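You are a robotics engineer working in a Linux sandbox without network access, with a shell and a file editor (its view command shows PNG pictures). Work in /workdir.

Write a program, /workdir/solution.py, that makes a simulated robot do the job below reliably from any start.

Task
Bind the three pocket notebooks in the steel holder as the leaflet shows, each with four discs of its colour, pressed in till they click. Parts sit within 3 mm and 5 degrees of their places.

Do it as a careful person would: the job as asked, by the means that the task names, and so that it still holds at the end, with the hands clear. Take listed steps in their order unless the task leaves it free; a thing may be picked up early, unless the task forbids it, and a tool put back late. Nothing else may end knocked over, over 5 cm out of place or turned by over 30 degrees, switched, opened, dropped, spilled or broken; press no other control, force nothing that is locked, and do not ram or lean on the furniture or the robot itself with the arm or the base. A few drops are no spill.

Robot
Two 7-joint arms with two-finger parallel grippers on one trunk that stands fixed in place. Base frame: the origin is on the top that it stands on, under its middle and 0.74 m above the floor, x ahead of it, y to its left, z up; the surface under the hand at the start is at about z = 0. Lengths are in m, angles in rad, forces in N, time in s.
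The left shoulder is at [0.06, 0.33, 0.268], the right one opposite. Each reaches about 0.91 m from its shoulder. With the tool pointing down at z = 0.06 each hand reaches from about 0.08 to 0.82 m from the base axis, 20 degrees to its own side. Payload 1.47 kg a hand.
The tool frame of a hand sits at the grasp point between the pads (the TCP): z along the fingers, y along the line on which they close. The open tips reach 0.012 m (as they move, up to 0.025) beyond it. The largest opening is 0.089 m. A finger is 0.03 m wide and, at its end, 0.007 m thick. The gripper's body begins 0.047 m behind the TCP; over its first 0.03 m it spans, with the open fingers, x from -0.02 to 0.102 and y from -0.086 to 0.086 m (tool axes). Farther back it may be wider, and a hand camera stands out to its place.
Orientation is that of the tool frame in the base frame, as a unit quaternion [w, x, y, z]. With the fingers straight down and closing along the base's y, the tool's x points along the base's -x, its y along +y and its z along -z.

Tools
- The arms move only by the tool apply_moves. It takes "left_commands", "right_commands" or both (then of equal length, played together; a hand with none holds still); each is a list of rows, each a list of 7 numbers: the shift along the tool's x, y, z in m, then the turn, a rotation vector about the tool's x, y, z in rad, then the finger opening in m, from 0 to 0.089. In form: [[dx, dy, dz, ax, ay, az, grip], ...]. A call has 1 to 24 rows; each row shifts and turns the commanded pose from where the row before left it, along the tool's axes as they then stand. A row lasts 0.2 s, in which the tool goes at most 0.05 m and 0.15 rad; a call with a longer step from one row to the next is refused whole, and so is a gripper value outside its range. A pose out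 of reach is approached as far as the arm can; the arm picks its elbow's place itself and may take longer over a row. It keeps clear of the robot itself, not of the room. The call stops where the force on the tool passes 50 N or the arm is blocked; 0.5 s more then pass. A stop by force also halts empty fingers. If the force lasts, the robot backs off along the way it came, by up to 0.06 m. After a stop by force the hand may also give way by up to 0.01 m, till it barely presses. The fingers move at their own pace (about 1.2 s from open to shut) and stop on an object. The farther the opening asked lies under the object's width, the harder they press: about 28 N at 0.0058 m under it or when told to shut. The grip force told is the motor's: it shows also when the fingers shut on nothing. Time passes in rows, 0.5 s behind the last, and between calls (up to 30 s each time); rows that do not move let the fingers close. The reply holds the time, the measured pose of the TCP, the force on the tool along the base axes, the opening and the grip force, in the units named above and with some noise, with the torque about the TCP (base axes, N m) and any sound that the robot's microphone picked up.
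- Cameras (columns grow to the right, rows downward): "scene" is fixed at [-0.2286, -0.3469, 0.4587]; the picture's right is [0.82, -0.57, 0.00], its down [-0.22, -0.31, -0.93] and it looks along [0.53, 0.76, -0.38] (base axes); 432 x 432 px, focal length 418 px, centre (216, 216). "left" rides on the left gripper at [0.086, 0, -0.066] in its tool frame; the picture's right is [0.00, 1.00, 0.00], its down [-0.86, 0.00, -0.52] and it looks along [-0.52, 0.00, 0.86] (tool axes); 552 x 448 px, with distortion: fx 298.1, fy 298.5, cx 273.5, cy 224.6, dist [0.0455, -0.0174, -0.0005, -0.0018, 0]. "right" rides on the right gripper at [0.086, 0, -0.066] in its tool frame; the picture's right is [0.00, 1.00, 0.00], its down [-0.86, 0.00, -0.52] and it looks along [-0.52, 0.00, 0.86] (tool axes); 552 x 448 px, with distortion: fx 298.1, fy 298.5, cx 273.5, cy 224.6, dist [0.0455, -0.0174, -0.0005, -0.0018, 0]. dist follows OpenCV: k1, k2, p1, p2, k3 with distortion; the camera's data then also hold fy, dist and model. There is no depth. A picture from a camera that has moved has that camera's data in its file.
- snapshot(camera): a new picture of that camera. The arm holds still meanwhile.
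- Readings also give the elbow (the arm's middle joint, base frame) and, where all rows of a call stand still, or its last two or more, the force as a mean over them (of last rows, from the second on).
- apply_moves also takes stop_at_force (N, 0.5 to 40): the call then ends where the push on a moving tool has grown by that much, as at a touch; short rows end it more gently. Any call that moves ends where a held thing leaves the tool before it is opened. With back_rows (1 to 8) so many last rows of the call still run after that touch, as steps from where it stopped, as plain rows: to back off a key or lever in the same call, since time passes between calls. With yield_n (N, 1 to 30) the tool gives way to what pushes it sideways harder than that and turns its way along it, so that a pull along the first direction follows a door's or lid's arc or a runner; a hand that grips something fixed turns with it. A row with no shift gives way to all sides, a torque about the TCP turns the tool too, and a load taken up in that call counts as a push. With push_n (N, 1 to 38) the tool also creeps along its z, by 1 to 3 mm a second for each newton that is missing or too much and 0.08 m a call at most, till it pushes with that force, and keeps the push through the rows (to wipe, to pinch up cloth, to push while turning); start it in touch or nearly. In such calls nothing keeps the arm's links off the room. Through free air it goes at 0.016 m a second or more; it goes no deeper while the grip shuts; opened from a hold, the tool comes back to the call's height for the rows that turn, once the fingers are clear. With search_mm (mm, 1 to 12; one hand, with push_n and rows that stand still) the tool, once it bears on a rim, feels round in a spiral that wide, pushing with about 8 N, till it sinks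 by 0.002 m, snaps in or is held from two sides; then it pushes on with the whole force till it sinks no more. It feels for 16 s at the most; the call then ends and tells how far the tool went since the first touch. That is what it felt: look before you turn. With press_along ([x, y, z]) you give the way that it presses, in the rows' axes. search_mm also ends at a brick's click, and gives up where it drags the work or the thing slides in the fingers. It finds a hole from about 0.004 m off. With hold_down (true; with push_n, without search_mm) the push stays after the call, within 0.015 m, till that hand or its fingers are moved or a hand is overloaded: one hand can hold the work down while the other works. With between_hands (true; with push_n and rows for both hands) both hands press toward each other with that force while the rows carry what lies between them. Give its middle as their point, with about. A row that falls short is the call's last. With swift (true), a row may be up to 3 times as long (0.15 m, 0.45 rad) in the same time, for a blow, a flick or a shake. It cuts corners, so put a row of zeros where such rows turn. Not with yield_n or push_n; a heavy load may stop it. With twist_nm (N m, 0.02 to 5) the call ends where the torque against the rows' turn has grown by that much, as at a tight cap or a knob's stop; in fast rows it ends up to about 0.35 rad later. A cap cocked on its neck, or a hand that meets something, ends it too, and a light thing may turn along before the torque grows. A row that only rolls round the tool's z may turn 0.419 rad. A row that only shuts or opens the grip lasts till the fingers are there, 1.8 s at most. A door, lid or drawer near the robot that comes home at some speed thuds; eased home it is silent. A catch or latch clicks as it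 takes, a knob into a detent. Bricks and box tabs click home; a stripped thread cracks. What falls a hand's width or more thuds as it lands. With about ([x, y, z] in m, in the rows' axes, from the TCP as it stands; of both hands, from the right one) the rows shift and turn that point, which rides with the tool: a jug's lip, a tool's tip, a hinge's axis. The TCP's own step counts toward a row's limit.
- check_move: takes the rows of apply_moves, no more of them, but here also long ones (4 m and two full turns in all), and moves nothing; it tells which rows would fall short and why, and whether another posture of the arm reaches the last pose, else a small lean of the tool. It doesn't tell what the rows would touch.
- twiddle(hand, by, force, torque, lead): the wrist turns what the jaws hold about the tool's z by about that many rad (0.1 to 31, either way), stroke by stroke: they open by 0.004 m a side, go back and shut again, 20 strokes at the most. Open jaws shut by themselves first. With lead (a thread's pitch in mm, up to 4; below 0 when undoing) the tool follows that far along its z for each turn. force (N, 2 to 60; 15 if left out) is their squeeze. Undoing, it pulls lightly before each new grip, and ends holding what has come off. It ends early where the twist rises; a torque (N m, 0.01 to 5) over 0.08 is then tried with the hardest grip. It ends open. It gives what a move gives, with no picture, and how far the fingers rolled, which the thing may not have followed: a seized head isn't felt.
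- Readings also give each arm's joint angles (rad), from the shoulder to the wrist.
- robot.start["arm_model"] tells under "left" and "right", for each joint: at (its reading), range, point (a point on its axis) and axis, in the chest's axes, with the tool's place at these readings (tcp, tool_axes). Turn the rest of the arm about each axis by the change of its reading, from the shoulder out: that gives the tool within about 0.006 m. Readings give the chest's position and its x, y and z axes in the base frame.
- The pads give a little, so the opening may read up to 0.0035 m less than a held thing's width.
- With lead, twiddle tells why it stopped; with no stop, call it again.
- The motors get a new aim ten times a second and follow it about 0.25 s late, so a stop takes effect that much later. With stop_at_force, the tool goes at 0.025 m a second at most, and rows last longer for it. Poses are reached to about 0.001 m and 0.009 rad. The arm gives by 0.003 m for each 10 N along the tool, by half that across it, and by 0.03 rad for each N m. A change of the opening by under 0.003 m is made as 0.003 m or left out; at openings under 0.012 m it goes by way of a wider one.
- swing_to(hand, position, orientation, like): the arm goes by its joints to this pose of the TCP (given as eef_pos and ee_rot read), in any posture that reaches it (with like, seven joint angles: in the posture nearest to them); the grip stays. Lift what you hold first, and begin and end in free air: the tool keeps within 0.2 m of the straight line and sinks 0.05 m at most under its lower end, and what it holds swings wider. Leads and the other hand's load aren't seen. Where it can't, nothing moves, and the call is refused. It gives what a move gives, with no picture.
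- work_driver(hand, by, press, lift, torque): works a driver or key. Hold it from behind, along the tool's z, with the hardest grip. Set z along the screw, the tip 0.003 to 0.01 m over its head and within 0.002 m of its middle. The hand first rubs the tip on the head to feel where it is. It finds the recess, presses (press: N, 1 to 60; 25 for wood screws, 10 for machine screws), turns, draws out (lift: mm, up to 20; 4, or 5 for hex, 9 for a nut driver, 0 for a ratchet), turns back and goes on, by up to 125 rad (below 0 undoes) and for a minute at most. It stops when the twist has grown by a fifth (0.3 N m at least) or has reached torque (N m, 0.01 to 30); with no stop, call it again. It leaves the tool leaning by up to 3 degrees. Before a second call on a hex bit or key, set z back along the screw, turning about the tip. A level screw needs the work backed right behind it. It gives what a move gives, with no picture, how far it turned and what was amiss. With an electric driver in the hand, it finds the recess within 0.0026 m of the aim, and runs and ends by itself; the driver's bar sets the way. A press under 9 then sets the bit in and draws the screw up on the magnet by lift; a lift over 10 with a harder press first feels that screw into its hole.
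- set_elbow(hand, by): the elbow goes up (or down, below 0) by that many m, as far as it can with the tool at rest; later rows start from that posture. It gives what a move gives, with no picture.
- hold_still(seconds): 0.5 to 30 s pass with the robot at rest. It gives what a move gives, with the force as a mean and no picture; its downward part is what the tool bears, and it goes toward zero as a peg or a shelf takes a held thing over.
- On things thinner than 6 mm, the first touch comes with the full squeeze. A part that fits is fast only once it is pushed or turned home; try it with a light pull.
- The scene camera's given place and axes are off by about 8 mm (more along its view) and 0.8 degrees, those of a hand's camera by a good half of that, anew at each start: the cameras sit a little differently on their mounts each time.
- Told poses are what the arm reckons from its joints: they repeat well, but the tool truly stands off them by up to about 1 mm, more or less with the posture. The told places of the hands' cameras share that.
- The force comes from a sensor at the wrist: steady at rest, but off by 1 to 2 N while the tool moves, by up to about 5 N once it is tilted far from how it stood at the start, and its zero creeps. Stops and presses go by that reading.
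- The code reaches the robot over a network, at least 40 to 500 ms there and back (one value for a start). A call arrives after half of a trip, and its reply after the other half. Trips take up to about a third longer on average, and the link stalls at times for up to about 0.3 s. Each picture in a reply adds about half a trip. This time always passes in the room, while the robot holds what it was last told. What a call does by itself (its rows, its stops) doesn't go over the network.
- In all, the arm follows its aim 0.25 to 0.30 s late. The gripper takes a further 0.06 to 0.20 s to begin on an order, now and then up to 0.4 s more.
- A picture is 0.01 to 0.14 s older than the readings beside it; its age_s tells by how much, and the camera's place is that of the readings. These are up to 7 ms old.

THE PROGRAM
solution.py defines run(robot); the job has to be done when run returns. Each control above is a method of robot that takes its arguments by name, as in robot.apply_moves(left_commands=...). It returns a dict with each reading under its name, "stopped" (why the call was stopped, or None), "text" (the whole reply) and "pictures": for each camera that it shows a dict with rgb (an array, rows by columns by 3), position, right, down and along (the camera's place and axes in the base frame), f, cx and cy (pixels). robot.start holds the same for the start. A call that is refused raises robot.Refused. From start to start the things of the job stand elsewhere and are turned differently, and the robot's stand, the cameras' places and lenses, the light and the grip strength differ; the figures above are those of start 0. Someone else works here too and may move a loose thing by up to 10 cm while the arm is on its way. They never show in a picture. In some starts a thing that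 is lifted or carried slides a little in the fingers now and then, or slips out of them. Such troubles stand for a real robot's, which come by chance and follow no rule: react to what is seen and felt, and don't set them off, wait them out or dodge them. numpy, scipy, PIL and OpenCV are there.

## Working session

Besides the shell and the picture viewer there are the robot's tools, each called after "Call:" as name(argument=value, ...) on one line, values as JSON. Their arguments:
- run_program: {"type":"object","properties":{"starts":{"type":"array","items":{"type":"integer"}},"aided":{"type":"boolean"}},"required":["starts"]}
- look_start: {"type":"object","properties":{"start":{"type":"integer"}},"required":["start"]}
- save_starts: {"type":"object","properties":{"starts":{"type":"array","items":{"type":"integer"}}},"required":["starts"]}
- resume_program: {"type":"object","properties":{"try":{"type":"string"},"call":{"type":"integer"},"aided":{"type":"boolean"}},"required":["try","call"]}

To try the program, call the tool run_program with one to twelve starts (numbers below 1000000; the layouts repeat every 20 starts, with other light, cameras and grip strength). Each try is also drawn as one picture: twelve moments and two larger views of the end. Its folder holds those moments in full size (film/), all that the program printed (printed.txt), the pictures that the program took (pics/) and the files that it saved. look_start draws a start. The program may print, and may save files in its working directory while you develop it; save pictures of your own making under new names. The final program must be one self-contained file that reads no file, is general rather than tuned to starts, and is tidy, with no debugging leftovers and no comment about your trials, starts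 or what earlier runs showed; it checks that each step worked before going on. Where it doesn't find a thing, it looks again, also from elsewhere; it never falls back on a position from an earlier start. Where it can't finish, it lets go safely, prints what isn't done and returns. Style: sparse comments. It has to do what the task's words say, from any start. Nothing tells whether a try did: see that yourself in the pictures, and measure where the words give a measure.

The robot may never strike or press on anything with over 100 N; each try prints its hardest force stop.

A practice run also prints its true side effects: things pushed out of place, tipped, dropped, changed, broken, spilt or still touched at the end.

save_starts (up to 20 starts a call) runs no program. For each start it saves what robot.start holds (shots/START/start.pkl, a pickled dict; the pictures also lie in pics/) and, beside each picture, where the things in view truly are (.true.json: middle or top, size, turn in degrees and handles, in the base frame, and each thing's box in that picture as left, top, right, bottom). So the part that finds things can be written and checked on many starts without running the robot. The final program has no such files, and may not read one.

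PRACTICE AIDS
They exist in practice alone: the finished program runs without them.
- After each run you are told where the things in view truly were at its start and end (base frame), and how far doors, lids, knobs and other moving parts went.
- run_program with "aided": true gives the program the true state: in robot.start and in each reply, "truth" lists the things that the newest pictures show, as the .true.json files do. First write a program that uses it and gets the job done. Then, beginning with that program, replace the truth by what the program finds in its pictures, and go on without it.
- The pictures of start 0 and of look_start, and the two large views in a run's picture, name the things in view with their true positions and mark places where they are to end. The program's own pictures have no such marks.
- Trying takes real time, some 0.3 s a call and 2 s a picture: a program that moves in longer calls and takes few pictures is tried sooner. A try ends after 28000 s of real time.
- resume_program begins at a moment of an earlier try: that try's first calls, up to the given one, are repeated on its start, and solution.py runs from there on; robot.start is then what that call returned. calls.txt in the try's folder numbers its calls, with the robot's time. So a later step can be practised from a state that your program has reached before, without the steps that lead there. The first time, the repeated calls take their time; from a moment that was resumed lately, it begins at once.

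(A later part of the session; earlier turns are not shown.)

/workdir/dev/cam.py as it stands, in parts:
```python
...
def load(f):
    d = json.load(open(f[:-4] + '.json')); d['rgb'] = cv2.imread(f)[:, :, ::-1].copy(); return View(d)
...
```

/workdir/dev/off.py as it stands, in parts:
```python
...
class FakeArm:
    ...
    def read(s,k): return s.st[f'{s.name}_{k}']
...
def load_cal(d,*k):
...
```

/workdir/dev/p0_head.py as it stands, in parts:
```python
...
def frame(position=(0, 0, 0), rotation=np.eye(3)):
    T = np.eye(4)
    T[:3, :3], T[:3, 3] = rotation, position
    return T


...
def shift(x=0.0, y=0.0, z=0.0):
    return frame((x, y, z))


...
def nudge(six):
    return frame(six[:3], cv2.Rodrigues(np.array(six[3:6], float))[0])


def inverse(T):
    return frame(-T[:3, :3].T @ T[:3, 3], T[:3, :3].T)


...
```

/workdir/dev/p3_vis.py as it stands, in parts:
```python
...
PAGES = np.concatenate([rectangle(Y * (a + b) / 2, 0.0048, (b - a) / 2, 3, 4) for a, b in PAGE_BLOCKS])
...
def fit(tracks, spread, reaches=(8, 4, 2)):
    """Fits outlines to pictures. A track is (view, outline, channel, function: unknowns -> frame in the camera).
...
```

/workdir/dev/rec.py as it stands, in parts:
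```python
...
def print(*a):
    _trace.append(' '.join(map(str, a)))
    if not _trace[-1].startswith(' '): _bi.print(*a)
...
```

Call:
run_program(starts=[49,53,54,55,56,57,58,59,60,61,62,63], aided=true)

```text
start 49: the program ran to its end; ended at 598 s after 394 calls; force stops 0; side effects: none; picture: runs/043_start49/film.png
truly, at the start (base frame, m): pocket notebook middle [0.165, 0.58, 0.049], turned -86.0 degrees; pocket notebook middle [0.229, 0.584, 0.049], turned -86.0 degrees; pocket notebook middle [0.1, 0.576, 0.049], turned -86.0 degrees; binding disc middle [0.116, 0.197, 0.026], turned -71.0 degrees; binding disc middle [0.246, 0.202, 0.026], turned -71.0 degrees; binding disc middle [0.175, 0.217, 0.026], turned -71.0 degrees; binding disc middle [0.233, 0.238, 0.026], turned -71.0 degrees; binding disc middle [0.129, 0.161, 0.026], turned -71.0 degrees; binding disc middle [0.187, 0.181, 0.026], turned -71.0 degrees; binding disc middle [0.258, 0.166, 0.026], turned -71.0 degrees; binding disc middle [0.271, 0.13, 0.026], turned -71.0 degrees; thumb nut middle [0.357, -0.01, 0.017], turned 90.0 degrees; urethane buffer middle [0.297, -0.01, 0.02], turned -90.0 degrees; thumb nut middle [0.357, -0.07, 0.017], turned 90.0 degrees; urethane buffer middle [0.297, -0.07, 0.02], turned -90.0 degrees; peg board middle [0.297, -0.04, 0.011], turned -90.0 degrees
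truly, at the end (base frame, m): pocket notebook middle [0.222, 0.376, 0.045], turned -90.0 degrees; pocket notebook middle [0.287, 0.376, 0.045], turned -90.0 degrees; pocket notebook middle [0.351, 0.375, 0.045], turned -90.0 degrees; binding disc middle [0.222, 0.414, 0.088], turned 90.0 degrees; binding disc middle [0.222, 0.338, 0.088], turned 90.0 degrees; binding disc middle [0.222, 0.388, 0.088], turned -89.0 degrees; binding disc middle [0.222, 0.363, 0.088], turned -90.0 degrees; binding disc middle [0.287, 0.389, 0.088], turned -90.0 degrees; binding disc middle [0.287, 0.414, 0.088], turned 90.0 degrees; binding disc middle [0.287, 0.338, 0.088], turned -90.0 degrees; binding disc middle [0.287, 0.363, 0.088], turned -90.0 degrees; binding disc middle [0.351, 0.414, 0.088], turned 89.0 degrees; binding disc middle [0.351, 0.388, 0.088], turned 90.0 degrees; binding disc middle [0.351, 0.363, 0.088], turned 89.0 degrees; binding disc middle [0.351, 0.337, 0.088], turned -90.0 degrees; short punch pin middle [0.352, -0.257, 0.03], turned -90.0 degrees
setback: the left hand lost its part
no click -0.0007 [0.0012 0.    ] [('bind', [0.355, 0.364, 0.087], 90.0, 7)]
all three notebooks are bound

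start 53: the program ran to its end; ended at 531 s after 367 calls; force stops 0; side effects: none; picture: runs/043_start53/film.png
truly, at the start (base frame, m): pocket notebook middle [0.32, 0.541, 0.049], turned -72.0 degrees; pocket notebook middle [0.382, 0.561, 0.049], turned -72.0 degrees; pocket notebook middle [0.258, 0.522, 0.049], turned -72.0 degrees; binding disc middle [0.282, 0.197, 0.026], turned -90.0 degrees; binding disc middle [0.283, 0.083, 0.026], turned -90.0 degrees; binding disc middle [0.344, 0.121, 0.026], turned -90.0 degrees; binding disc middle [0.406, 0.16, 0.026], turned -90.0 degrees; binding disc middle [0.282, 0.121, 0.026], turned -90.0 degrees; binding disc middle [0.344, 0.197, 0.026], turned -90.0 degrees; binding disc middle [0.345, 0.083, 0.026], turned -90.0 degrees; binding disc middle [0.406, 0.198, 0.026], turned -90.0 degrees; binding disc middle [0.282, 0.159, 0.026], turned -90.0 degrees; binding disc middle [0.344, 0.159, 0.026], turned -90.0 degrees; binding disc middle [0.406, 0.122, 0.026], turned -90.0 degrees; binding disc middle [0.407, 0.084, 0.026], turned -90.0 degrees; notebook rack middle [0.32, 0.541, 0.013], turned -72.0 degrees
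truly, at the end (base frame, m): pocket notebook middle [0.272, 0.324, 0.045], turned -90.0 degrees; pocket notebook middle [0.337, 0.324, 0.045], turned -90.0 degrees; pocket notebook middle [0.401, 0.324, 0.045], turned -90.0 degrees; binding disc middle [0.272, 0.312, 0.088], turned -90.0 degrees; binding disc middle [0.272, 0.337, 0.088], turned -90.0 degrees; binding disc middle [0.272, 0.286, 0.088], turned -90.0 degrees; binding disc middle [0.272, 0.363, 0.088], turned 90.0 degrees; binding disc middle [0.337, 0.337, 0.088], turned -90.0 degrees; binding disc middle [0.337, 0.286, 0.088], turned -90.0 degrees; binding disc middle [0.337, 0.312, 0.088], turned -90.0 degrees; binding disc middle [0.337, 0.363, 0.088], turned 90.0 degrees; binding disc middle [0.401, 0.312, 0.088], turned -90.0 degrees; binding disc middle [0.401, 0.286, 0.088], turned -90.0 degrees; binding disc middle [0.401, 0.363, 0.088], turned 90.0 degrees; binding disc middle [0.401, 0.337, 0.088], turned -90.0 degrees; short punch pin middle [0.402, -0.307, 0.03], turned -90.0 degrees
setback: the left hand lost its part
all three notebooks are bound

start 54: the program ran to its end; ended at 617 s after 423 calls; force stops 0; side effects: none; picture: runs/043_start54/film.png
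truly, at the start (base frame, m): pocket notebook middle [0.302, 0.514, 0.049], turned -102.0 degrees; pocket notebook middle [0.366, 0.501, 0.049], turned -102.0 degrees; binding disc middle [0.254, 0.162, 0.026], turned -88.0 degrees; binding disc middle [0.259, 0.048, 0.026], turned -88.0 degrees; binding disc middle [0.32, 0.089, 0.026], turned -88.0 degrees; binding disc middle [0.38, 0.129, 0.026], turned -88.0 degrees; binding disc middle [0.258, 0.086, 0.026], turned -88.0 degrees; binding disc middle [0.316, 0.165, 0.026], turned -88.0 degrees; binding disc middle [0.321, 0.051, 0.026], turned -88.0 degrees; binding disc middle [0.378, 0.167, 0.026], turned -88.0 degrees; binding disc middle [0.256, 0.124, 0.026], turned -88.0 degrees; binding disc middle [0.318, 0.127, 0.026], turned -88.0 degrees; binding disc middle [0.381, 0.091, 0.026], turned -88.0 degrees; binding disc middle [0.383, 0.054, 0.026], turned -88.0 degrees; thumb nut middle [0.357, -0.06, 0.017], turned 90.0 degrees; disc rack middle [0.317, 0.108, 0.01], turned -88.0 degrees
truly, at the end (base frame, m): pocket notebook middle [0.222, 0.324, 0.045], turned -90.0 degrees; pocket notebook middle [0.287, 0.324, 0.045], turned -90.0 degrees; pocket notebook middle [0.351, 0.324, 0.045], turned -90.0 degrees; binding disc middle [0.222, 0.337, 0.088], turned -90.0 degrees; binding disc middle [0.222, 0.312, 0.088], turned -90.0 degrees; binding disc middle [0.222, 0.286, 0.088], turned -90.0 degrees; binding disc middle [0.222, 0.363, 0.088], turned 90.0 degrees; binding disc middle [0.287, 0.337, 0.088], turned -90.0 degrees; binding disc middle [0.287, 0.286, 0.088], turned -90.0 degrees; binding disc middle [0.287, 0.312, 0.088], turned -90.0 degrees; binding disc middle [0.287, 0.363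, 0.088], turned 90.0 degrees; binding disc middle [0.351, 0.312, 0.088], turned -90.0 degrees; binding disc middle [0.351, 0.286, 0.088], turned -90.0 degrees; binding disc middle [0.351, 0.363, 0.088], turned 90.0 degrees; binding disc middle [0.351, 0.337, 0.088], turned 90.0 degrees; short punch pin middle [0.352, -0.307, 0.03], turned -90.0 degrees
slid yellow [ 0.2 12.  -5.9] 0.293
book high yellow 0.0303
book high yellow 0.0293
book high yellow 0.0312
book high yellow 0.0302
book high yellow 0.0306
book high yellow 0.0285
book high yellow 0.0326
book high yellow 0.0293
book high yellow 0.0317
book high yellow 0.0315
book high yellow 0.029
setback: the yellow notebook does not enter its pocket
slid yellow [-0.2  2.2 -7.7] -0.001
all three notebooks are bound

start 55: the program ran to its end; ended at 550 s after 358 calls; force stops 0; side effects: none; picture: runs/043_start55/film.png
truly, at the start (base frame, m): pocket notebook middle [0.289, 0.246, 0.049], turned -87.0 degrees; pocket notebook middle [0.354, 0.249, 0.049], turned -87.0 degrees; pocket notebook middle [0.224, 0.243, 0.049], turned -87.0 degrees; binding disc middle [0.262, -0.078, 0.026], turned -117.0 degrees; binding disc middle [0.211, -0.18, 0.026], turned -117.0 degrees; binding disc middle [0.283, -0.174, 0.026], turned -117.0 degrees; binding disc middle [0.356, -0.168, 0.026], turned -117.0 degrees; binding disc middle [0.228, -0.146, 0.026], turned -117.0 degrees; binding disc middle [0.318, -0.106, 0.026], turned -117.0 degrees; binding disc middle [0.266, -0.208, 0.026], turned -117.0 degrees; binding disc middle [0.373, -0.134, 0.026], turned -117.0 degrees; binding disc middle [0.245, -0.112, 0.026], turned -117.0 degrees; binding disc middle [0.3, -0.14, 0.026], turned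 -117.0 degrees; binding disc middle [0.339, -0.202, 0.026], turned -117.0 degrees; binding disc middle [0.322, -0.236, 0.026], turned -117.0 degrees; leaflet middle [0.581, 0.146, 0.133], turned -99.0 degrees
truly, at the end (base frame, m): pocket notebook middle [0.222, 0.074, 0.045], turned -90.0 degrees; pocket notebook middle [0.287, 0.074, 0.045], turned -90.0 degrees; pocket notebook middle [0.352, 0.075, 0.045], turned -90.0 degrees; binding disc middle [0.222, 0.036, 0.088], turned -90.0 degrees; binding disc middle [0.222, 0.062, 0.088], turned -90.0 degrees; binding disc middle [0.222, 0.087, 0.088], turned -90.0 degrees; binding disc middle [0.222, 0.113, 0.088], turned -90.0 degrees; binding disc middle [0.287, 0.062, 0.088], turned -90.0 degrees; binding disc middle [0.287, 0.036, 0.088], turned -90.0 degrees; binding disc middle [0.287, 0.087, 0.088], turned -90.0 degrees; binding disc middle [0.287, 0.113, 0.088], turned -90.0 degrees; binding disc middle [0.352, 0.037, 0.088], turned 90.0 degrees; binding disc middle [0.352, 0.062, 0.088], turned -90.0 degrees; binding disc middle [0.352, 0.087, 0.088], turned -90.0 degrees; binding disc middle [0.352, 0.113, 0.088], turned -90.0 degrees; short punch pin middle [0.352, -0.449, 0.03], turned -90.0 degrees
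all three notebooks are bound

start 56: the program ran to its end; ended at 576 s after 366 calls; force stops 0; side effects: none; picture: runs/043_start56/film.png
truly, at the start (base frame, m): pocket notebook middle [0.261, 0.5, 0.049], turned -72.0 degrees; pocket notebook middle [0.323, 0.52, 0.049], turned -72.0 degrees; binding disc middle [0.253, 0.085, 0.026], turned -76.0 degrees; binding disc middle [0.28, -0.026, 0.026], turned -76.0 degrees; binding disc middle [0.331, 0.026, 0.026], turned -76.0 degrees; binding disc middle [0.382, 0.077, 0.026], turned -76.0 degrees; binding disc middle [0.271, 0.011, 0.026], turned -76.0 degrees; binding disc middle [0.313, 0.1, 0.026], turned -76.0 degrees; binding disc middle [0.34, -0.011, 0.026], turned -76.0 degrees; binding disc middle [0.373, 0.114, 0.026], turned -76.0 degrees; binding disc middle [0.262, 0.048, 0.026], turned -76.0 degrees; binding disc middle [0.322, 0.063, 0.026], turned -76.0 degrees; binding disc middle [0.391, 0.04, 0.026], turned -76.0 degrees; binding disc middle [0.4, 0.003, 0.026], turned -76.0 degrees; leaflet middle [0.584, 0.311, 0.133], turned -103.0 degrees; disc rack middle [0.325, 0.044, 0.01], turned -76.0 degrees
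truly, at the end (base frame, m): pocket notebook middle [0.272, 0.274, 0.045], turned -90.0 degrees; pocket notebook middle [0.337, 0.275, 0.045], turned -90.0 degrees; pocket notebook middle [0.402, 0.274, 0.045], turned -90.0 degrees; binding disc middle [0.272, 0.287, 0.088], turned -90.0 degrees; binding disc middle [0.272, 0.262, 0.088], turned -90.0 degrees; binding disc middle [0.272, 0.236, 0.088], turned -90.0 degrees; binding disc middle [0.272, 0.313, 0.088], turned 90.0 degrees; binding disc middle [0.337, 0.288, 0.088], turned -90.0 degrees; binding disc middle [0.337, 0.237, 0.088], turned -90.0 degrees; binding disc middle [0.337, 0.262, 0.088], turned -90.0 degrees; binding disc middle [0.337, 0.313, 0.088], turned -90.0 degrees; binding disc middle [0.402, 0.313, 0.088], turned -90.0 degrees; binding disc middle [0.402, 0.236, 0.088], turned -90.0 degrees; binding disc middle [0.402, 0.262, 0.088], turned -90.0 degrees; binding disc middle [0.402, 0.287, 0.088], turned -90.0 degrees; short punch pin middle [0.402, -0.357, 0.03], turned -90.0 degrees
all three notebooks are bound

start 57: the program ran to its end; ended at 484 s after 364 calls; force stops 0; side effects: none; picture: runs/043_start57/film.png
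truly, at the start (base frame, m): pocket notebook middle [0.165, 0.132, 0.049], turned -63.0 degrees; pocket notebook middle [0.223, 0.161, 0.049], turned -63.0 degrees; pocket notebook middle [0.107, 0.102, 0.049], turned -63.0 degrees; binding disc middle [0.291, -0.237, 0.026], turned -78.0 degrees; binding disc middle [0.283, -0.2, 0.026], turned -78.0 degrees; binding disc middle [0.299, -0.274, 0.026], turned -78.0 degrees; binding disc middle [0.307, -0.311, 0.026], turned -78.0 degrees; leaflet middle [0.532, 0.039, 0.133], turned -94.0 degrees; short punch pin middle [0.352, -0.549, 0.03], turned -90.0 degrees; long punch pin middle [0.352, -0.585, 0.032], turned -90.0 degrees; thumb nut middle [0.357, -0.47, 0.017], turned 90.0 degrees; thumb nut middle [0.357, -0.41, 0.017], turned 90.0 degrees; long punch pin middle [0.352, -0.621, 0.032], turned -90.0 degrees; urethane buffer middle [0.297, -0.47, 0.02], turned -90.0 degrees; urethane buffer middle [0.297, -0.41, 0.02], turned -90.0 degrees; short punch pin middle [0.352, -0.657, 0.03], turned -90.0 degrees
truly, at the end (base frame, m): pocket notebook middle [0.222, -0.025, 0.045], turned -90.0 degrees; pocket notebook middle [0.287, -0.026, 0.045], turned -90.0 degrees; pocket notebook middle [0.352, -0.025, 0.045], turned -90.0 degrees; binding disc middle [0.287, 0.013, 0.088], turned -90.0 degrees; binding disc middle [0.287, -0.038, 0.088], turned -89.0 degrees; binding disc middle [0.287, -0.013, 0.088], turned -89.0 degrees; binding disc middle [0.287, -0.064, 0.088], turned -90.0 degrees; binding disc middle [0.352, 0.013, 0.088], turned 90.0 degrees; binding disc middle [0.352, -0.013, 0.088], turned -90.0 degrees; binding disc middle [0.352, -0.063, 0.088], turned 90.0 degrees; binding disc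 middle [0.352, -0.038, 0.088], turned 90.0 degrees; short punch pin middle [0.352, -0.549, 0.03], turned -90.0 degrees; long punch pin middle [0.352, -0.585, 0.032], turned -90.0 degrees; long punch pin middle [0.352, -0.621, 0.032], turned -90.0 degrees; brass spacer middle [0.237, -0.47, 0.021], turned -90.0 degrees; urethane buffer middle [0.297, -0.47, 0.02], turned -90.0 degrees
all three notebooks are bound

start 58: the program ran to its end; ended at 522 s after 362 calls; force stops 0; side effects: none; picture: runs/043_start58/film.png
truly, at the start (base frame, m): pocket notebook middle [0.237, 0.292, 0.049], turned -115.0 degrees; pocket notebook middle [0.296, 0.265, 0.049], turned -115.0 degrees; pocket notebook middle [0.178, 0.32, 0.049], turned -115.0 degrees; binding disc middle [0.106, -0.073, 0.026], turned -82.0 degrees; binding disc middle [0.121, -0.186, 0.026], turned -82.0 degrees; binding disc middle [0.178, -0.14, 0.026], turned -82.0 degrees; binding disc middle [0.234, -0.094, 0.026], turned -82.0 degrees; binding disc middle [0.116, -0.148, 0.026], turned -82.0 degrees; binding disc middle [0.168, -0.065, 0.026], turned -82.0 degrees; binding disc middle [0.183, -0.178, 0.026], turned -82.0 degrees; binding disc middle [0.229, -0.057, 0.026], turned -82.0 degrees; binding disc middle [0.111, -0.111, 0.026], turned -82.0 degrees; binding disc middle [0.173, -0.103, 0.026], turned -82.0 degrees; binding disc middle [0.239, -0.132, 0.026], turned -82.0 degrees; binding disc middle [0.244, -0.17, 0.026], turned -82.0 degrees; thumb nut middle [0.357, -0.31, 0.017], turned 90.0 degrees
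truly, at the end (base frame, m): pocket notebook middle [0.222, 0.074, 0.045], turned -90.0 degrees; pocket notebook middle [0.287, 0.074, 0.045], turned -90.0 degrees; pocket notebook middle [0.352, 0.074, 0.045], turned -90.0 degrees; binding disc middle [0.222, 0.087, 0.088], turned -90.0 degrees; binding disc middle [0.222, 0.112, 0.088], turned -90.0 degrees; binding disc middle [0.222, 0.062, 0.088], turned -90.0 degrees; binding disc middle [0.222, 0.036, 0.088], turned -90.0 degrees; binding disc middle [0.287, 0.113, 0.088], turned -90.0 degrees; binding disc middle [0.287, 0.062, 0.088], turned -90.0 degrees; binding disc middle [0.287, 0.087, 0.088], turned -90.0 degrees; binding disc middle [0.287, 0.036, 0.088], turned -90.0 degrees; binding disc middle [0.352, 0.113, 0.088], turned -90.0 degrees; binding disc middle [0.352, 0.062, 0.088], turned -90.0 degrees; binding disc middle [0.352, 0.036, 0.088], turned 90.0 degrees; binding disc middle [0.352, 0.087, 0.088], turned -90.0 degrees; short punch pin middle [0.352, -0.449, 0.03], turned -90.0 degrees
all three notebooks are bound

start 59: the program ran to its end; ended at 578 s after 433 calls; force stops 0; side effects: none; picture: runs/043_start59/film.png
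truly, at the start (base frame, m): pocket notebook middle [0.19, 0.482, 0.049], turned -64.0 degrees; pocket notebook middle [0.248, 0.511, 0.049], turned -64.0 degrees; pocket notebook middle [0.131, 0.453, 0.049], turned -64.0 degrees; binding disc middle [0.19, 0.178, 0.026], turned -104.0 degrees; binding disc middle [0.162, 0.068, 0.026], turned -104.0 degrees; binding disc middle [0.232, 0.089, 0.026], turned -104.0 degrees; binding disc middle [0.301, 0.111, 0.026], turned -104.0 degrees; binding disc middle [0.172, 0.105, 0.026], turned -104.0 degrees; binding disc middle [0.251, 0.163, 0.026], turned -104.0 degrees; binding disc middle [0.222, 0.053, 0.026], turned -104.0 degrees; binding disc middle [0.311, 0.148, 0.026], turned -104.0 degrees; binding disc middle [0.181, 0.142, 0.026], turned -104.0 degrees; binding disc middle [0.241, 0.126, 0.026], turned -104.0 degrees; binding disc middle [0.292, 0.074, 0.026], turned -104.0 degrees; binding disc middle [0.282, 0.037, 0.026], turned -104.0 degrees; thumb nut middle [0.357, -0.06, 0.017], turned 90.0 degrees
truly, at the end (base frame, m): pocket notebook middle [0.222, 0.326, 0.045], turned -90.0 degrees; pocket notebook middle [0.287, 0.325, 0.045], turned -90.0 degrees; pocket notebook middle [0.352, 0.325, 0.045], turned -90.0 degrees; binding disc middle [0.222, 0.364, 0.088], turned -90.0 degrees; binding disc middle [0.222, 0.338, 0.088], turned -90.0 degrees; binding disc middle [0.222, 0.313, 0.088], turned -90.0 degrees; binding disc middle [0.222, 0.288, 0.088], turned -90.0 degrees; binding disc middle [0.287, 0.363, 0.088], turned -90.0 degrees; binding disc middle [0.287, 0.312, 0.088], turned -90.0 degrees; binding disc middle [0.287, 0.287, 0.088], turned -90.0 degrees; binding disc middle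 [0.287, 0.338, 0.088], turned -90.0 degrees; binding disc middle [0.352, 0.363, 0.088], turned 90.0 degrees; binding disc middle [0.352, 0.338, 0.088], turned -90.0 degrees; binding disc middle [0.352, 0.287, 0.088], turned -90.0 degrees; binding disc middle [0.352, 0.312, 0.088], turned 90.0 degrees; short punch pin middle [0.352, -0.307, 0.03], turned -90.0 degrees
book high yellow 0.0293
book high yellow 0.0295
book high yellow 0.0298
book high yellow 0.0295
book high yellow 0.0296
book high yellow 0.0295
book high yellow 0.0291
book high yellow 0.0298
book high yellow 0.0296
book high yellow 0.0291
book high yellow 0.0292
setback: the yellow notebook does not enter its pocket
setback: the left hand lost its part
all three notebooks are bound

start 60: the program ran to its end; ended at 557 s after 356 calls; force stops 0; side effects: none; picture: runs/043_start60/film.png
truly, at the start (base frame, m): pocket notebook middle [0.219, 0.567, 0.049], turned -68.0 degrees; pocket notebook middle [0.279, 0.591, 0.049], turned -68.0 degrees; pocket notebook middle [0.158, 0.543, 0.049], turned -68.0 degrees; binding disc middle [0.224, 0.026, 0.026], turned -64.0 degrees; binding disc middle [0.263, 0.087, 0.026], turned -64.0 degrees; binding disc middle [0.302, 0.148, 0.026], turned -64.0 degrees; binding disc middle [0.207, 0.06, 0.026], turned -64.0 degrees; binding disc middle [0.23, 0.156, 0.026], turned -64.0 degrees; binding disc middle [0.279, 0.053, 0.026], turned -64.0 degrees; binding disc middle [0.286, 0.182, 0.026], turned -64.0 degrees; binding disc middle [0.247, 0.121, 0.026], turned -64.0 degrees; binding disc middle [0.319, 0.114, 0.026], turned -64.0 degrees; binding disc middle [0.335, 0.08, 0.026], turned -64.0 degrees; leaflet middle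 [0.518, 0.412, 0.133], turned -89.0 degrees; thumb nut middle [0.307, -0.06, 0.017], turned 90.0 degrees; notebook rack middle [0.219, 0.567, 0.013], turned -68.0 degrees
truly, at the end (base frame, m): pocket notebook middle [0.172, 0.325, 0.045], turned -90.0 degrees; pocket notebook middle [0.237, 0.325, 0.045], turned -90.0 degrees; pocket notebook middle [0.302, 0.324, 0.045], turned -90.0 degrees; binding disc middle [0.172, 0.363, 0.088], turned -90.0 degrees; binding disc middle [0.172, 0.312, 0.088], turned -90.0 degrees; binding disc middle [0.172, 0.287, 0.088], turned -90.0 degrees; binding disc middle [0.172, 0.338, 0.088], turned 90.0 degrees; binding disc middle [0.237, 0.313, 0.088], turned -90.0 degrees; binding disc middle [0.237, 0.338, 0.088], turned -90.0 degrees; binding disc middle [0.237, 0.287, 0.088], turned -90.0 degrees; binding disc middle [0.237, 0.363, 0.088], turned 90.0 degrees; binding disc middle [0.302, 0.337, 0.088], turned -90.0 degrees; binding disc middle [0.302, 0.286, 0.088], turned -90.0 degrees; binding disc middle [0.302, 0.312, 0.088], turned -90.0 degrees; binding disc middle [0.302, 0.363, 0.088], turned -90.0 degrees; short punch pin middle [0.302, -0.307, 0.03], turned -90.0 degrees
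all three notebooks are bound

start 61: the program ran to its end; ended at 496 s after 353 calls; force stops 0; side effects: none; picture: runs/043_start61/film.png
truly, at the start (base frame, m): pocket notebook middle [0.335, 0.575, 0.049], turned -62.0 degrees; pocket notebook middle [0.393, 0.606, 0.049], turned -62.0 degrees; pocket notebook middle [0.278, 0.545, 0.049], turned -62.0 degrees; binding disc middle [0.316, 0.223, 0.026], turned -106.0 degrees; binding disc middle [0.286, 0.113, 0.026], turned -106.0 degrees; binding disc middle [0.356, 0.133, 0.026], turned -106.0 degrees; binding disc middle [0.425, 0.153, 0.026], turned -106.0 degrees; binding disc middle [0.296, 0.15, 0.026], turned -106.0 degrees; binding disc middle [0.376, 0.206, 0.026], turned -106.0 degrees; binding disc middle [0.345, 0.096, 0.026], turned -106.0 degrees; binding disc middle [0.436, 0.189, 0.026], turned -106.0 degrees; binding disc middle [0.306, 0.186, 0.026], turned -106.0 degrees; binding disc middle [0.366, 0.17, 0.026], turned -106.0 degrees; binding disc middle [0.415, 0.116, 0.026], turned -106.0 degrees; binding disc middle [0.405, 0.08, 0.026], turned -106.0 degrees; thumb nut middle [0.407, -0.01, 0.017], turned 90.0 degrees
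truly, at the end (base frame, m): pocket notebook middle [0.272, 0.374, 0.045], turned -90.0 degrees; pocket notebook middle [0.337, 0.374, 0.045], turned -90.0 degrees; pocket notebook middle [0.402, 0.374, 0.045], turned -90.0 degrees; binding disc middle [0.272, 0.362, 0.088], turned -90.0 degrees; binding disc middle [0.272, 0.387, 0.088], turned -90.0 degrees; binding disc middle [0.272, 0.336, 0.088], turned -90.0 degrees; binding disc middle [0.272, 0.412, 0.088], turned -90.0 degrees; binding disc middle [0.337, 0.387, 0.088], turned -90.0 degrees; binding disc middle [0.337, 0.336, 0.088], turned -90.0 degrees; binding disc middle [0.337, 0.362, 0.088], turned -90.0 degrees; binding disc middle [0.337, 0.412, 0.088], turned -90.0 degrees; binding disc middle [0.402, 0.362, 0.088], turned 90.0 degrees; binding disc middle [0.402, 0.336, 0.088], turned -90.0 degrees; binding disc middle [0.402, 0.412, 0.088], turned 90.0 degrees; binding disc middle [0.402, 0.387, 0.088], turned -90.0 degrees; short punch pin middle [0.402, -0.257, 0.03], turned -90.0 degrees
all three notebooks are bound

start 62: the program ran to its end; ended at 519 s after 350 calls; force stops 0; side effects: none; picture: runs/043_start62/film.png
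truly, at the start (base frame, m): pocket notebook middle [0.271, 0.533, 0.049], turned -72.0 degrees; pocket notebook middle [0.332, 0.554, 0.049], turned -72.0 degrees; pocket notebook middle [0.209, 0.513, 0.049], turned -72.0 degrees; binding disc middle [0.207, 0.168, 0.026], turned -83.0 degrees; binding disc middle [0.222, 0.055, 0.026], turned -83.0 degrees; binding disc middle [0.279, 0.1, 0.026], turned -83.0 degrees; binding disc middle [0.335, 0.146, 0.026], turned -83.0 degrees; binding disc middle [0.217, 0.093, 0.026], turned -83.0 degrees; binding disc middle [0.269, 0.176, 0.026], turned -83.0 degrees; binding disc middle [0.283, 0.063, 0.026], turned -83.0 degrees; binding disc middle [0.33, 0.184, 0.026], turned -83.0 degrees; binding disc middle [0.212, 0.13, 0.026], turned -83.0 degrees; binding disc middle [0.274, 0.138, 0.026], turned -83.0 degrees; binding disc middle [0.34, 0.108, 0.026], turned -83.0 degrees; binding disc middle [0.345, 0.071, 0.026], turned -83.0 degrees; thumb nut middle [0.407, -0.06, 0.017], turned 90.0 degrees
truly, at the end (base frame, m): pocket notebook middle [0.272, 0.324, 0.045], turned -90.0 degrees; pocket notebook middle [0.337, 0.324, 0.045], turned -90.0 degrees; pocket notebook middle [0.401, 0.324, 0.045], turned -90.0 degrees; binding disc middle [0.272, 0.363, 0.088], turned -90.0 degrees; binding disc middle [0.272, 0.337, 0.088], turned -90.0 degrees; binding disc middle [0.272, 0.312, 0.088], turned -90.0 degrees; binding disc middle [0.272, 0.286, 0.088], turned -90.0 degrees; binding disc middle [0.337, 0.363, 0.088], turned -90.0 degrees; binding disc middle [0.337, 0.337, 0.088], turned -90.0 degrees; binding disc middle [0.337, 0.312, 0.088], turned -90.0 degrees; binding disc middle [0.337, 0.286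, 0.088], turned -90.0 degrees; binding disc middle [0.401, 0.363, 0.088], turned 90.0 degrees; binding disc middle [0.401, 0.337, 0.088], turned -90.0 degrees; binding disc middle [0.401, 0.286, 0.088], turned -90.0 degrees; binding disc middle [0.401, 0.312, 0.088], turned -90.0 degrees; short punch pin middle [0.402, -0.307, 0.03], turned -90.0 degrees
all three notebooks are bound

start 63: the program ran to its end; ended at 837 s after 513 calls; force stops 0; side effects: none; picture: runs/043_start63/film.png
truly, at the start (base frame, m): pocket notebook middle [0.333, 0.292, 0.049], turned -81.0 degrees; pocket notebook middle [0.397, 0.303, 0.049], turned -81.0 degrees; pocket notebook middle [0.269, 0.282, 0.049], turned -81.0 degrees; binding disc middle [0.189, -0.045, 0.026], turned -128.0 degrees; binding disc middle [0.119, -0.136, 0.026], turned -128.0 degrees; binding disc middle [0.191, -0.143, 0.026], turned -128.0 degrees; binding disc middle [0.264, -0.151, 0.026], turned -128.0 degrees; binding disc middle [0.142, -0.106, 0.026], turned -128.0 degrees; binding disc middle [0.238, -0.083, 0.026], turned -128.0 degrees; binding disc middle [0.168, -0.173, 0.026], turned -128.0 degrees; binding disc middle [0.287, -0.121, 0.026], turned -128.0 degrees; binding disc middle [0.165, -0.075, 0.026], turned -128.0 degrees; binding disc middle [0.215, -0.113, 0.026], turned -128.0 degrees; binding disc middle [0.241, -0.181, 0.026], turned -128.0 degrees; binding disc middle [0.217, -0.211, 0.026], turned -128.0 degrees; leaflet middle [0.577, 0.016, 0.133], turned -94.0 degrees
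truly, at the end (base frame, m): pocket notebook middle [0.222, 0.074, 0.045], turned -90.0 degrees; pocket notebook middle [0.287, 0.075, 0.045], turned -90.0 degrees; pocket notebook middle [0.352, 0.074, 0.045], turned -90.0 degrees; binding disc middle [0.222, 0.112, 0.088], turned -90.0 degrees; binding disc middle [0.222, 0.087, 0.088], turned -90.0 degrees; binding disc middle [0.222, 0.036, 0.088], turned -90.0 degrees; binding disc middle [0.222, 0.062, 0.088], turned -90.0 degrees; binding disc middle [0.287, 0.087, 0.088], turned -90.0 degrees; binding disc middle [0.287, 0.062, 0.088], turned -90.0 degrees; binding disc middle [0.287, 0.113, 0.088], turned -90.0 degrees; binding disc middle [0.287, 0.036, 0.088], turned -90.0 degrees; binding disc middle [0.352, 0.036, 0.088], turned 90.0 degrees; binding disc middle [0.352, 0.062, 0.088], turned -90.0 degrees; binding disc middle [0.352, 0.087, 0.088], turned -90.0 degrees; binding disc middle [0.352, 0.112, 0.088], turned -90.0 degrees; short punch pin middle [0.352, -0.449, 0.03], turned -90.0 degrees
slid red [ 0.5  3.2 -5. ] -0.315
book high red 0.0302
book high red 0.0315
book high red 0.0292
book high red 0.0304
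book high red 0.03
book high red 0.0323
book high red 0.0281
book high red 0.0316
book high red 0.0294
book high red 0.0287
book high red 0.0317
setback: the red notebook does not enter its pocket
slid yellow [-0.6 -1.3 -3.4] 0.0
setback: the left hand lost its part
setback: the red disc is not where it was
stray red [ 0.1991 -0.0392  0.0224] tilt 3 share 0.99 [('bind', [0.199, -0.039, 0.022], -88.0, 90)]
ways 0 48 48 [('left', np.float64(0.26))] #290
all three notebooks are bound
```

```bash
cd /workdir/runs; for s in 54 59 63; do echo == $s; grep -B3 -A1 "in hand \[.*'pock'" 043_start$s/trace.txt | grep -v "^--\|check_move\|apply\|swing\|holder" | cut -c1-220; done; awk '/no click/{print p3; print p2; print p1; print} {p3=p2;p2=p1;p1=$0}' 043_start49/trace.txt | cut -c1-200
```

```text
== 54
  #32 snapshot left
    in hand [ 0.0004 -0.0002 -0.0009] [0. 0. 0.] 0.9090909090909091 [0.2213 0.3245 0.0999] [('pock', [0.222, 0.325, 0.1], -90.0, 0)]
  #52 snapshot left
    trace 0.20512820512820512 0.64 [ 0.0002  0.012  -0.0059] [ 0.2934 -0.      0.    ]
    in hand [ 0.0002  0.012  -0.0059] [ 0.2934 -0.      0.    ] 0.64 [0.2864 0.3244 0.1   ] [('pock', [0.287, 0.323, 0.081], -90.0, 0)]
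slid yellow [ 0.2 12.  -5.9] 0.293
  #125 snapshot left
    trace 0.2777777777777778 0.8048780487804879 [-0.0002  0.0022 -0.0077] [-0.0008  0.      0.    ]
    in hand [-0.0002  0.0022 -0.0077] [-0.0008  0.      0.    ] 0.8048780487804879 [0.2862 0.3248 0.0998] [('pock', [0.287, 0.327, 0.092], -90.0, 1)]
slid yellow [-0.2  2.2 -7.7] -0.001
  #145 snapshot left
    in hand [-0.0002 -0.0008  0.0009] [0. 0. 0.] 0.8717948717948718 [0.3513 0.3251 0.1005] [('pock', [0.352, 0.325, 0.1], -90.0, 0)]
== 59
  #31 snapshot left
    in hand [-0.0005 -0.0002 -0.0009] [0. 0. 0.] 0.8913043478260869 [0.2213 0.3255 0.1002] [('pock', [0.221, 0.326, 0.1], -90.0, 0)]
  #51 snapshot left
    trace 0.7 0.5945945945945946 [0.0002 0.0052 0.0017] [-0.1165  0.      0.    ]
    in hand [ 0.     -0.0014  0.0011] [0. 0. 0.] 0.7 [0.2872 0.3256 0.1   ] [('pock', [0.287, 0.351, 0.1], -90.0, 0)]
  #121 snapshot left
    in hand [ 0.0004  0.0001 -0.0001] [0. 0. 0.] 0.9047619047619048 [0.2867 0.3253 0.1   ] [('pock', [0.287, 0.325, 0.1], -90.0, 0)]
  #156 snapshot left
    in hand [ 0.0002 -0.0003 -0.001 ] [0. 0. 0.] 0.803921568627451 [0.3515 0.3251 0.1001] [('pock', [0.351, 0.325, 0.1], -90.0, 1)]
== 63
  #31 snapshot right
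    trace 0.38461538461538464 0.5945945945945946 [ 0.0005  0.0032 -0.005 ] [-0.3155  0.      0.    ]
    in hand [ 0.0005  0.0032 -0.005 ] [-0.3155  0.      0.    ] 0.5945945945945946 [0.2216 0.0736 0.0998] [('pock', [0.222, 0.074, 0.081], -90.0, 1)]
slid red [ 0.5  3.2 -5. ] -0.315
  #121 snapshot right
    in hand [0.0001 0.0004 0.0003] [0. 0. 0.] 0.9743589743589743 [0.2214 0.0737 0.1001] [('pock', [0.221, 0.075, 0.1], -90.0, 0)]
  #147 snapshot left
    trace 0.7333333333333333 0.7555555555555555 [-0.0006  0.0002 -0.0046] [ 0.0136  0.     -0.    ]
    in hand [-0.0006 -0.0013 -0.0034] [0. 0. 0.] 0.7333333333333333 [0.2867 0.075  0.1   ] [('pock', [0.286, 0.074, 0.096], -90.0, 0)]
slid yellow [-0.6 -1.3 -3.4] 0.0
  #169 snapshot right
    in hand [0.0009 0.0002 0.0005] [0. 0. 0.] 1.0 [0.3516 0.0748 0.1001] [('pock', [0.352, 0.075, 0.1], -90.0, 0)]
  #336 apply l t506 3  [0.3548, 0.364, 0.1127] F [1.1, -0.3, 15.6] op 0.0048 26.4  
  #337 apply l t507 3  [0.3543, 0.364, 0.1126] F [2.0, -0.8, 19.3] op 0.0048 26.3  
    pushed -0.0007002575036844372 [2.0, -0.8, 19.3]
no click -0.0007 [0.0012 0.    ] [('bind', [0.355, 0.364, 0.087], 90.0, 7)]
```

```bash
cd /workdir/dev; cat > t33.py <<'EOF'
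exec(open('/workdir/dev/off.py').read())
from multiprocessing import Pool
def one(d):
    try: lines=open(d+'/trace.txt').read().split('\n')
    except: return []
    want={}
    for l in lines:
        m=re.match(r'  #(\d+) snapshot',l)
        if m: n=int(m[1])
        if l.startswith('    in hand') and "'pock'" in l and l.count('[')>=5:
            b=re.findall(r'\[([^\[\]]*?)\]',l); want[n]=(np.array(b[2].split(),float),np.array(eval(b[3])))
    if not want: return []
    vs,arms,log,holder=load_cal(d,lambda n,o,p:n in want); out=[]
    for v in vs:
        e,t=want[v.n]; E=frame(e+.037*Z,holder[:3,:3]); c=[]
        for y,z in itertools.product(np.arange(-3,4)*.0085,(0,-.01,-.02)):
            free=np.eye(6)[:3]; pose=E@shift(0,y,z); seen=inverse(v.camera)@pose
            x,share,count=fit([(v,PAGES,'white',lambda x:seen@nudge(x@free))],[.001,.005,.005],(16,10,5,2))
            c.append([y,z,y+x[1],z+x[2],share,count])
        out.append((d[-11:],v.n,t-e,np.array(c)))
    return out
if __name__=='__main__':
    R=sum(Pool(8).map(one,sorted(glob.glob('/workdir/runs/0[24][0-9]_*'))),[])
    pickle.dump(R,open('/workdir/tmp/inhand.pkl','wb')); print(len(R))
EOF
nproc; OMP_NUM_THREADS=1 python3 t33.py; python3 - <<'EOF'
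import pickle,numpy as np
np.set_printoptions(precision=2,suppress=True,linewidth=190)
R=pickle.load(open('/workdir/tmp/inhand.pkl','rb')); M=[]
for d,n,t,c in R:
    err=np.hypot(c[:,2]-t[1],c[:,3]-t[2]); ok=err<.0035
    if not ok.any(): print('none',d,n,t*1e3); continue
    g=c[ok][c[ok,4].argmax()]; b=c[~ok][c[~ok,4].argmax()]; p=c[9]
    M.append([g[4]-b[4],c[ok,5].max()-c[~ok,5].max(),(c[ok,4]*c[ok,5]).max()/(c[~ok,4]*c[~ok,5]).max(),b[4]])
    if g[4]-b[4]<.06 or np.abs(t).max()>.005: print(d,n,t*1e3,'plain',p[2:]*[1e3,1e3,1,1],'true',g[2:]*[1e3,1e3,1,1],'false',b[2:]*[1e3,1e3,1,1])
print(np.sort(M,axis=0)[[0,1,2,3,5,10,len(M)//2,-3,-2,-1]])
EOF
```

```text
2
126
020_start21 54 [-1.  -0.1 -5.1] plain [ 0.47 -4.86  0.89 34.  ] true [ 0.47 -4.86  0.89 34.  ] false [-23.57  -3.93   0.81  17.  ]
020_start22 51 [-0.7 -0.4  0. ] plain [-0.28 -0.29  0.86 30.  ] true [-0.28 -0.29  0.86 30.  ] false [-25.03   0.14   0.87  20.  ]
020_start22 71 [-0.7 -0.4  0.1] plain [-0.06 -0.    0.89 31.  ] true [-0.07 -0.01  0.89 32.  ] false [-24.24   0.73   0.86  19.  ]
020_start25 53 [0.  0.1 0.2] plain [ 0.52  0.39  0.8  24.  ] true [ 0.41  0.2   0.8  24.  ] false [-23.51   1.13   0.9   18.  ]
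020_start27 31 [1.  0.3 0. ] plain [ 0.32  0.04  0.69 20.  ] true [ 0.32  0.04  0.69 20.  ] false [18.23  4.21  0.75 12.  ]
020_start28 29 [1.1 0.3 0.6] plain [ 0.47  0.43  0.62 24.  ] true [-0.19  0.74  0.62 24.  ] false [24.91  0.9   0.74 17.  ]
020_start28 49 [0.9 0.9 0.3] plain [ 0.62  0.26  0.8  33.  ] true [ 0.62  0.26  0.8  33.  ] false [25.82  0.25  0.77 20.  ]
020_start28 69 [ 1.6  1.1 -4.2] plain [ 0.16 -3.13  0.62 26.  ] true [ 0.16 -3.13  0.62 26.  ] false [24.41 -2.49  0.7  19.  ]
020_start29 51 [-0.5  0.2 -0.1] plain [ 0.21 -0.12  0.79 27.  ] true [ 0.21 -0.12  0.79 27.  ] false [24.56  0.46  0.81 17.  ]
020_start33 31 [ 0.2 -0.1  0.3] plain [ 0.03  0.03  0.94 32.  ] true [ 0.01  0.02  0.94 32.  ] false [-24.46   0.37   0.91  20.  ]
020_start33 51 [ 1.1 -0.1  0.3] plain [ 0.69  0.61  0.86 30.  ] true [ 0.69  0.6   0.88 30.  ] false [-23.16   1.3    0.91  20.  ]
020_start33 71 [-0.1  0.1  0.2] plain [-0.27 -0.4   0.89 33.  ] true [-0.28 -0.41  0.89 33.  ] false [-24.57   0.35   0.91  20.  ]
020_start36 33 [ 0.7 -1.  -0.3] plain [-0.97  0.07  0.57 21.  ] true [-0.98  0.08  0.57 21.  ] false [22.46  1.44  0.77 17.  ]
020_start38 31 [0.4 0.9 0. ] plain [-0.27  0.75  0.53 25.  ] true [-0.27  0.75  0.53 25.  ] false [25.04  0.82  0.52 12.  ]
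020_start38 74 [ 1.6 -1.   0.3] plain [-0.06 -0.2   0.97 30.  ] true [-0.07 -0.21  0.97 30.  ] false [-25.09   0.01   0.95  18.  ]
021_start16 49 [-0.7 25.4  0.2] plain [-0.95  0.73  0.47 20.  ] true [24.73  0.56  0.69 18.  ] false [15.93 -1.19  0.54 19.  ]
021_start16 151 [  0.6 -26.3  -0.2] plain [-0.61  0.32  0.4  17.  ] true [-26.74   0.94   0.82  33.  ] false [-22.44 -12.38   0.45  21.  ]
021_start16 215 [  0.1 -25.6   0.1] plain [-0.65  0.54  0.4  18.  ] true [-26.36   0.97   0.74  31.  ] false [-10.44   0.78   0.43  19.  ]
021_start16 280 [  0.1 -25.8   0.5] plain [-0.12  0.27  0.38 17.  ] true [-25.98   0.9    0.77  34.  ] false [-22.31 -12.47   0.43  20.  ]
023_start15 32 [-2.   1.5  0.7] plain [ 0.73  0.76  0.68 13.  ] true [ 0.45  0.36  0.79 15.  ] false [-22.79   1.59   0.75   9.  ]
023_start15 52 [-1.3  0.9  0.4] plain [ 0.73  0.87  0.68 13.  ] true [ 0.73  0.87  0.68 13.  ] false [-22.93   1.63   0.67   8.  ]
023_start15 183 [ -0.6 -27.4  -4.1] plain [-2.82 -3.48  0.52 12.  ] true [-28.05  -3.08   0.79  11.  ] false [-2.82 -3.48  0.52 12.  ]
023_start15 260 [-1.8 24.5 -4.2] plain [-2.   -3.1   0.64 14.  ] true [22.69 -3.19  0.82 33.  ] false [-25.44  -1.9    0.71  10.  ]
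024_start16 74 [-0.2  0.7 -0.7] plain [-1.62  1.41  0.59 30.  ] true [-1.62  1.41  0.59 30.  ] false [10.51 -9.91  0.55 29.  ]
025_start14 73 [ 0.6 -0.5  1.3] plain [-1.02  0.35  0.69 22.  ] true [-0.96  0.17  0.75 24.  ] false [-25.73   0.54   0.79  23.  ]
026_start15 119 [-0.2 -0.9 -0.2] plain [ 1.37 -0.23  0.86 25.  ] true [ 1.37 -0.23  0.86 25.  ] false [28.39 -0.48  0.83 19.  ]
027_start20 86 [0.2 0.4 0.2] plain [ 0.43  0.71  0.82 32.  ] true [ 0.44  0.71  0.82 33.  ] false [-25.08   0.71   0.79  23.  ]
027_start23 31 [0.  1.2 0.3] plain [ 0.5   0.68  0.61 14.  ] true [ 0.5   0.68  0.67 16.  ] false [-22.8    1.66   0.75   9.  ]
027_start23 57 [ 0.7 -0.2  0.1] plain [ 0.61 -0.13  0.55 18.  ] true [ 0.61 -0.13  0.55 18.  ] false [25.05  0.35  0.73 16.  ]
027_start23 79 [-0.2  1.2  0. ] plain [ 0.6   0.08  0.68 15.  ] true [ 0.59  0.07  0.68 15.  ] false [-6.2  9.6  0.7  7. ]
027_start24 40 [-0.3  0.1  0. ] plain [-0.08 -0.18  0.7  14.  ] true [-0.08 -0.18  0.7  14.  ] false [-15.89   0.8    0.67   6.  ]
027_start26 33 [ 0.7 -0.7 -0.1] plain [-0.43  0.04  0.97 32.  ] true [-0.43  0.04  0.97 32.  ] false [-25.26   0.25   0.91  21.  ]
027_start30 31 [-0.1  1.  -0.1] plain [ 0.72  0.08  0.78 21.  ] true [ 0.72  0.08  0.78 21.  ] false [25.44  0.55  0.82 14.  ]
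027_start30 51 [0.1 0.2 0.4] plain [ 0.66 -0.44  0.81 22.  ] true [ 0.66 -0.44  0.81 22.  ] false [25.35 -0.01  0.76 13.  ]
027_start30 71 [0.  1.2 0. ] plain [ 0.45 -0.03  0.67 18.  ] true [ 0.45 -0.03  0.67 18.  ] false [24.58  0.7   0.71 12.  ]
027_start31 31 [-0.3  0.5  0.2] plain [-0.34  0.58  0.68 23.  ] true [-0.34  0.58  0.68 23.  ] false [23.55  1.51  0.68 15.  ]
027_start31 51 [ 0.4  0.4 -6.1] plain [-3.76  0.94  0.37 14.  ] true [-0.19 -5.73  0.76 32.  ] false [23.61 -4.54  0.76 19.  ]
027_start31 83 [0.1 0.5 0.1] plain [-0.41  0.31  0.58 19.  ] true [-0.41  0.31  0.58 19.  ] false [23.38  1.46  0.7  16.  ]
027_start32 31 [-0.7  0.1 -0.3] plain [ 0.65 -0.47  0.75 36.  ] true [ 0.65 -0.47  0.75 36.  ] false [-24.6   -1.7    0.71  24.  ]
027_start32 51 [ 0.5  0.1 -0.1] plain [ 0.29  0.37  0.76 29.  ] true [ 0.28  0.36  0.76 29.  ] false [-23.58   1.04   0.86  19.  ]
027_start37 73 [ 0.8 -1.   0.2] plain [-1.01 -0.02  0.78 36.  ] true [-1.02 -0.    0.78 36.  ] false [24.51 -0.24  0.74 20.  ]
027_start39 62 [0.7 0.  0.1] plain [-0.38  0.24  0.57 21.  ] true [-0.38  0.24  0.57 21.  ] false [23.25  1.4   0.78 18.  ]
027_start40 98 [0.1 0.4 0.3] plain [ 0.75  0.65  0.9  35.  ] true [ 0.74  0.64  0.9  35.  ] false [-23.21   1.3    0.88  21.  ]
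027_start41 33 [-1.1  0.4  0.5] plain [ 0.08  0.4   0.74 28.  ] true [ 0.08  0.4   0.74 28.  ] false [-24.48   0.71   0.83  20.  ]
027_start41 85 [-1.   0.2  0.2] plain [ 0.03  0.16  0.82 32.  ] true [ 0.05  0.17  0.82 32.  ] false [-24.67   0.57   0.78  18.  ]
027_start42 64 [-1.3  0.2  0.1] plain [ 0.5   0.76  0.91 30.  ] true [ 0.49  0.75  0.91 30.  ] false [-23.23   1.53   0.9   19.  ]
043_start49 63 [ 0.2 -2.1  0.2] plain [-1.17  1.58  0.57 24.  ] true [-1.13  1.55  0.75 30.  ] false [24.52  1.12  0.71 17.  ]
043_start49 96 [-0.6 -1.9 -0.3] plain [-1.02  1.11  0.73 33.  ] true [-1.02  1.11  0.73 33.  ] false [24.54  0.62  0.69 18.  ]
043_start54 52 [  0.6  -1.4 -19. ] plain [ 1.94 -0.88  0.14  6.  ] true [ -1.96 -18.74   0.87  39.  ] false [-17.94 -19.2    0.52  24.  ]
043_start54 125 [ 0.8  2.2 -7.8] plain [-1.34 -1.07  0.23  8.  ] true [ 2.26 -7.75  0.83 34.  ] false [26.98 -7.29  0.6  21.  ]
043_start55 29 [ 1.4 -0.3  0.1] plain [ 0.48  0.11  0.84 31.  ] true [ 0.48  0.11  0.84 31.  ] false [-23.98   0.41   0.86  19.  ]
043_start55 49 [ 0.  -0.2 -0.9] plain [ 0.16 -0.46  0.9  36.  ] true [ 0.15 -0.47  0.9  36.  ] false [-26.1   -0.79   0.85  22.  ]
043_start56 33 [0.3 0.4 0. ] plain [-0.28  0.12  0.8  20.  ] true [-0.28  0.11  0.8  20.  ] false [-27.25  -0.57   0.81  13.  ]
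043_start57 33 [ 1.7 -2.2  0.7] plain [-1.49  1.19  0.59 13.  ] true [-1.49  1.19  0.59 13.  ] false [22.56  2.19  0.77 10.  ]
043_start57 60 [ 0.4 -2.2 -0.1] plain [-0.94  0.91  0.64 14.  ] true [-0.97  0.94  0.64 14.  ] false [24.64  0.8   0.62  8.  ]
043_start57 80 [ 0.  -1.9  0.1] plain [-0.9   0.78  0.61 14.  ] true [-0.9   0.78  0.61 14.  ] false [16.25  5.43  0.56  5.  ]
043_start58 31 [-0.4  1.2 -0.1] plain [ 0.26  0.16  0.52 26.  ] true [ 0.26  0.16  0.52 26.  ] false [25.51  0.32  0.58 14.  ]
043_start58 58 [-0.4  0.4  0.2] plain [ 0.85  0.4   0.78 32.  ] true [ 0.82  0.38  0.8  33.  ] false [-25.35  -0.18   0.84  21.  ]
043_start59 51 [-0.2 25.4  0. ] plain [-1.52  1.2   0.7  28.  ] true [25.15  0.2   0.71 20.  ] false [-1.52  1.2   0.7  28.  ]
043_start59 156 [-0.5 -0.1 -0.1] plain [-0.3  -0.94  0.8  41.  ] true [-0.33 -1.14  0.82 42.  ] false [25.58 -2.41  0.78 25.  ]
043_start60 81 [ 0.3 -0.2  0.2] plain [ 0.3   0.25  0.94 30.  ] true [ 0.29  0.24  0.94 30.  ] false [-25.8   -0.07   0.9   18.  ]
043_start61 71 [-0.2  0.3  0.3] plain [ 0.17  0.41  0.82 33.  ] true [ 0.15  0.35  0.85 35.  ] false [-24.71   0.51   0.88  22.  ]
043_start62 31 [ 0.3  0.9 -0.2] plain [ 0.38 -0.26  0.88 30.  ] true [ 0.38 -0.27  0.88 30.  ] false [-24.06   0.33   0.86  19.  ]
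043_start62 51 [ 0.7  0.8 -0.4] plain [ 0.89  0.7   0.91 32.  ] true [ 0.89  0.69  0.91 32.  ] false [-23.06   1.39   0.86  18.  ]
043_start62 71 [-0.8  0.4  0. ] plain [ 0.34  0.25  1.   34.  ] true [ 0.25  0.11  1.   34.  ] false [-24.4    0.5    0.95  21.  ]
043_start63 31 [  0.4   0.4 -18.8] plain [-6.05 -3.61  0.44 19.  ] true [ -0.12 -18.6    1.    40.  ] false [23.47 -3.93  0.63 27.  ]
043_start63 121 [-0.4  1.3 -0.1] plain [ 0.95  0.78  0.92 35.  ] true [ 0.93  0.77  0.92 35.  ] false [-23.71   0.9    0.92  22.  ]
[[-0.22 -9.    0.73  0.43]
 [-0.21 -8.    0.84  0.43]
 [-0.18 -8.    0.85  0.45]
 [-0.18 -6.    0.91  0.45]
 [-0.12 -4.    0.98  0.5 ]
 [-0.08 -2.    1.12  0.52]
 [ 0.08  7.    1.67  0.73]
 [ 0.37 19.    3.02  0.92]
 [ 0.38 19.    3.3   0.95]
 [ 0.38 19.    3.64  0.95]]
```

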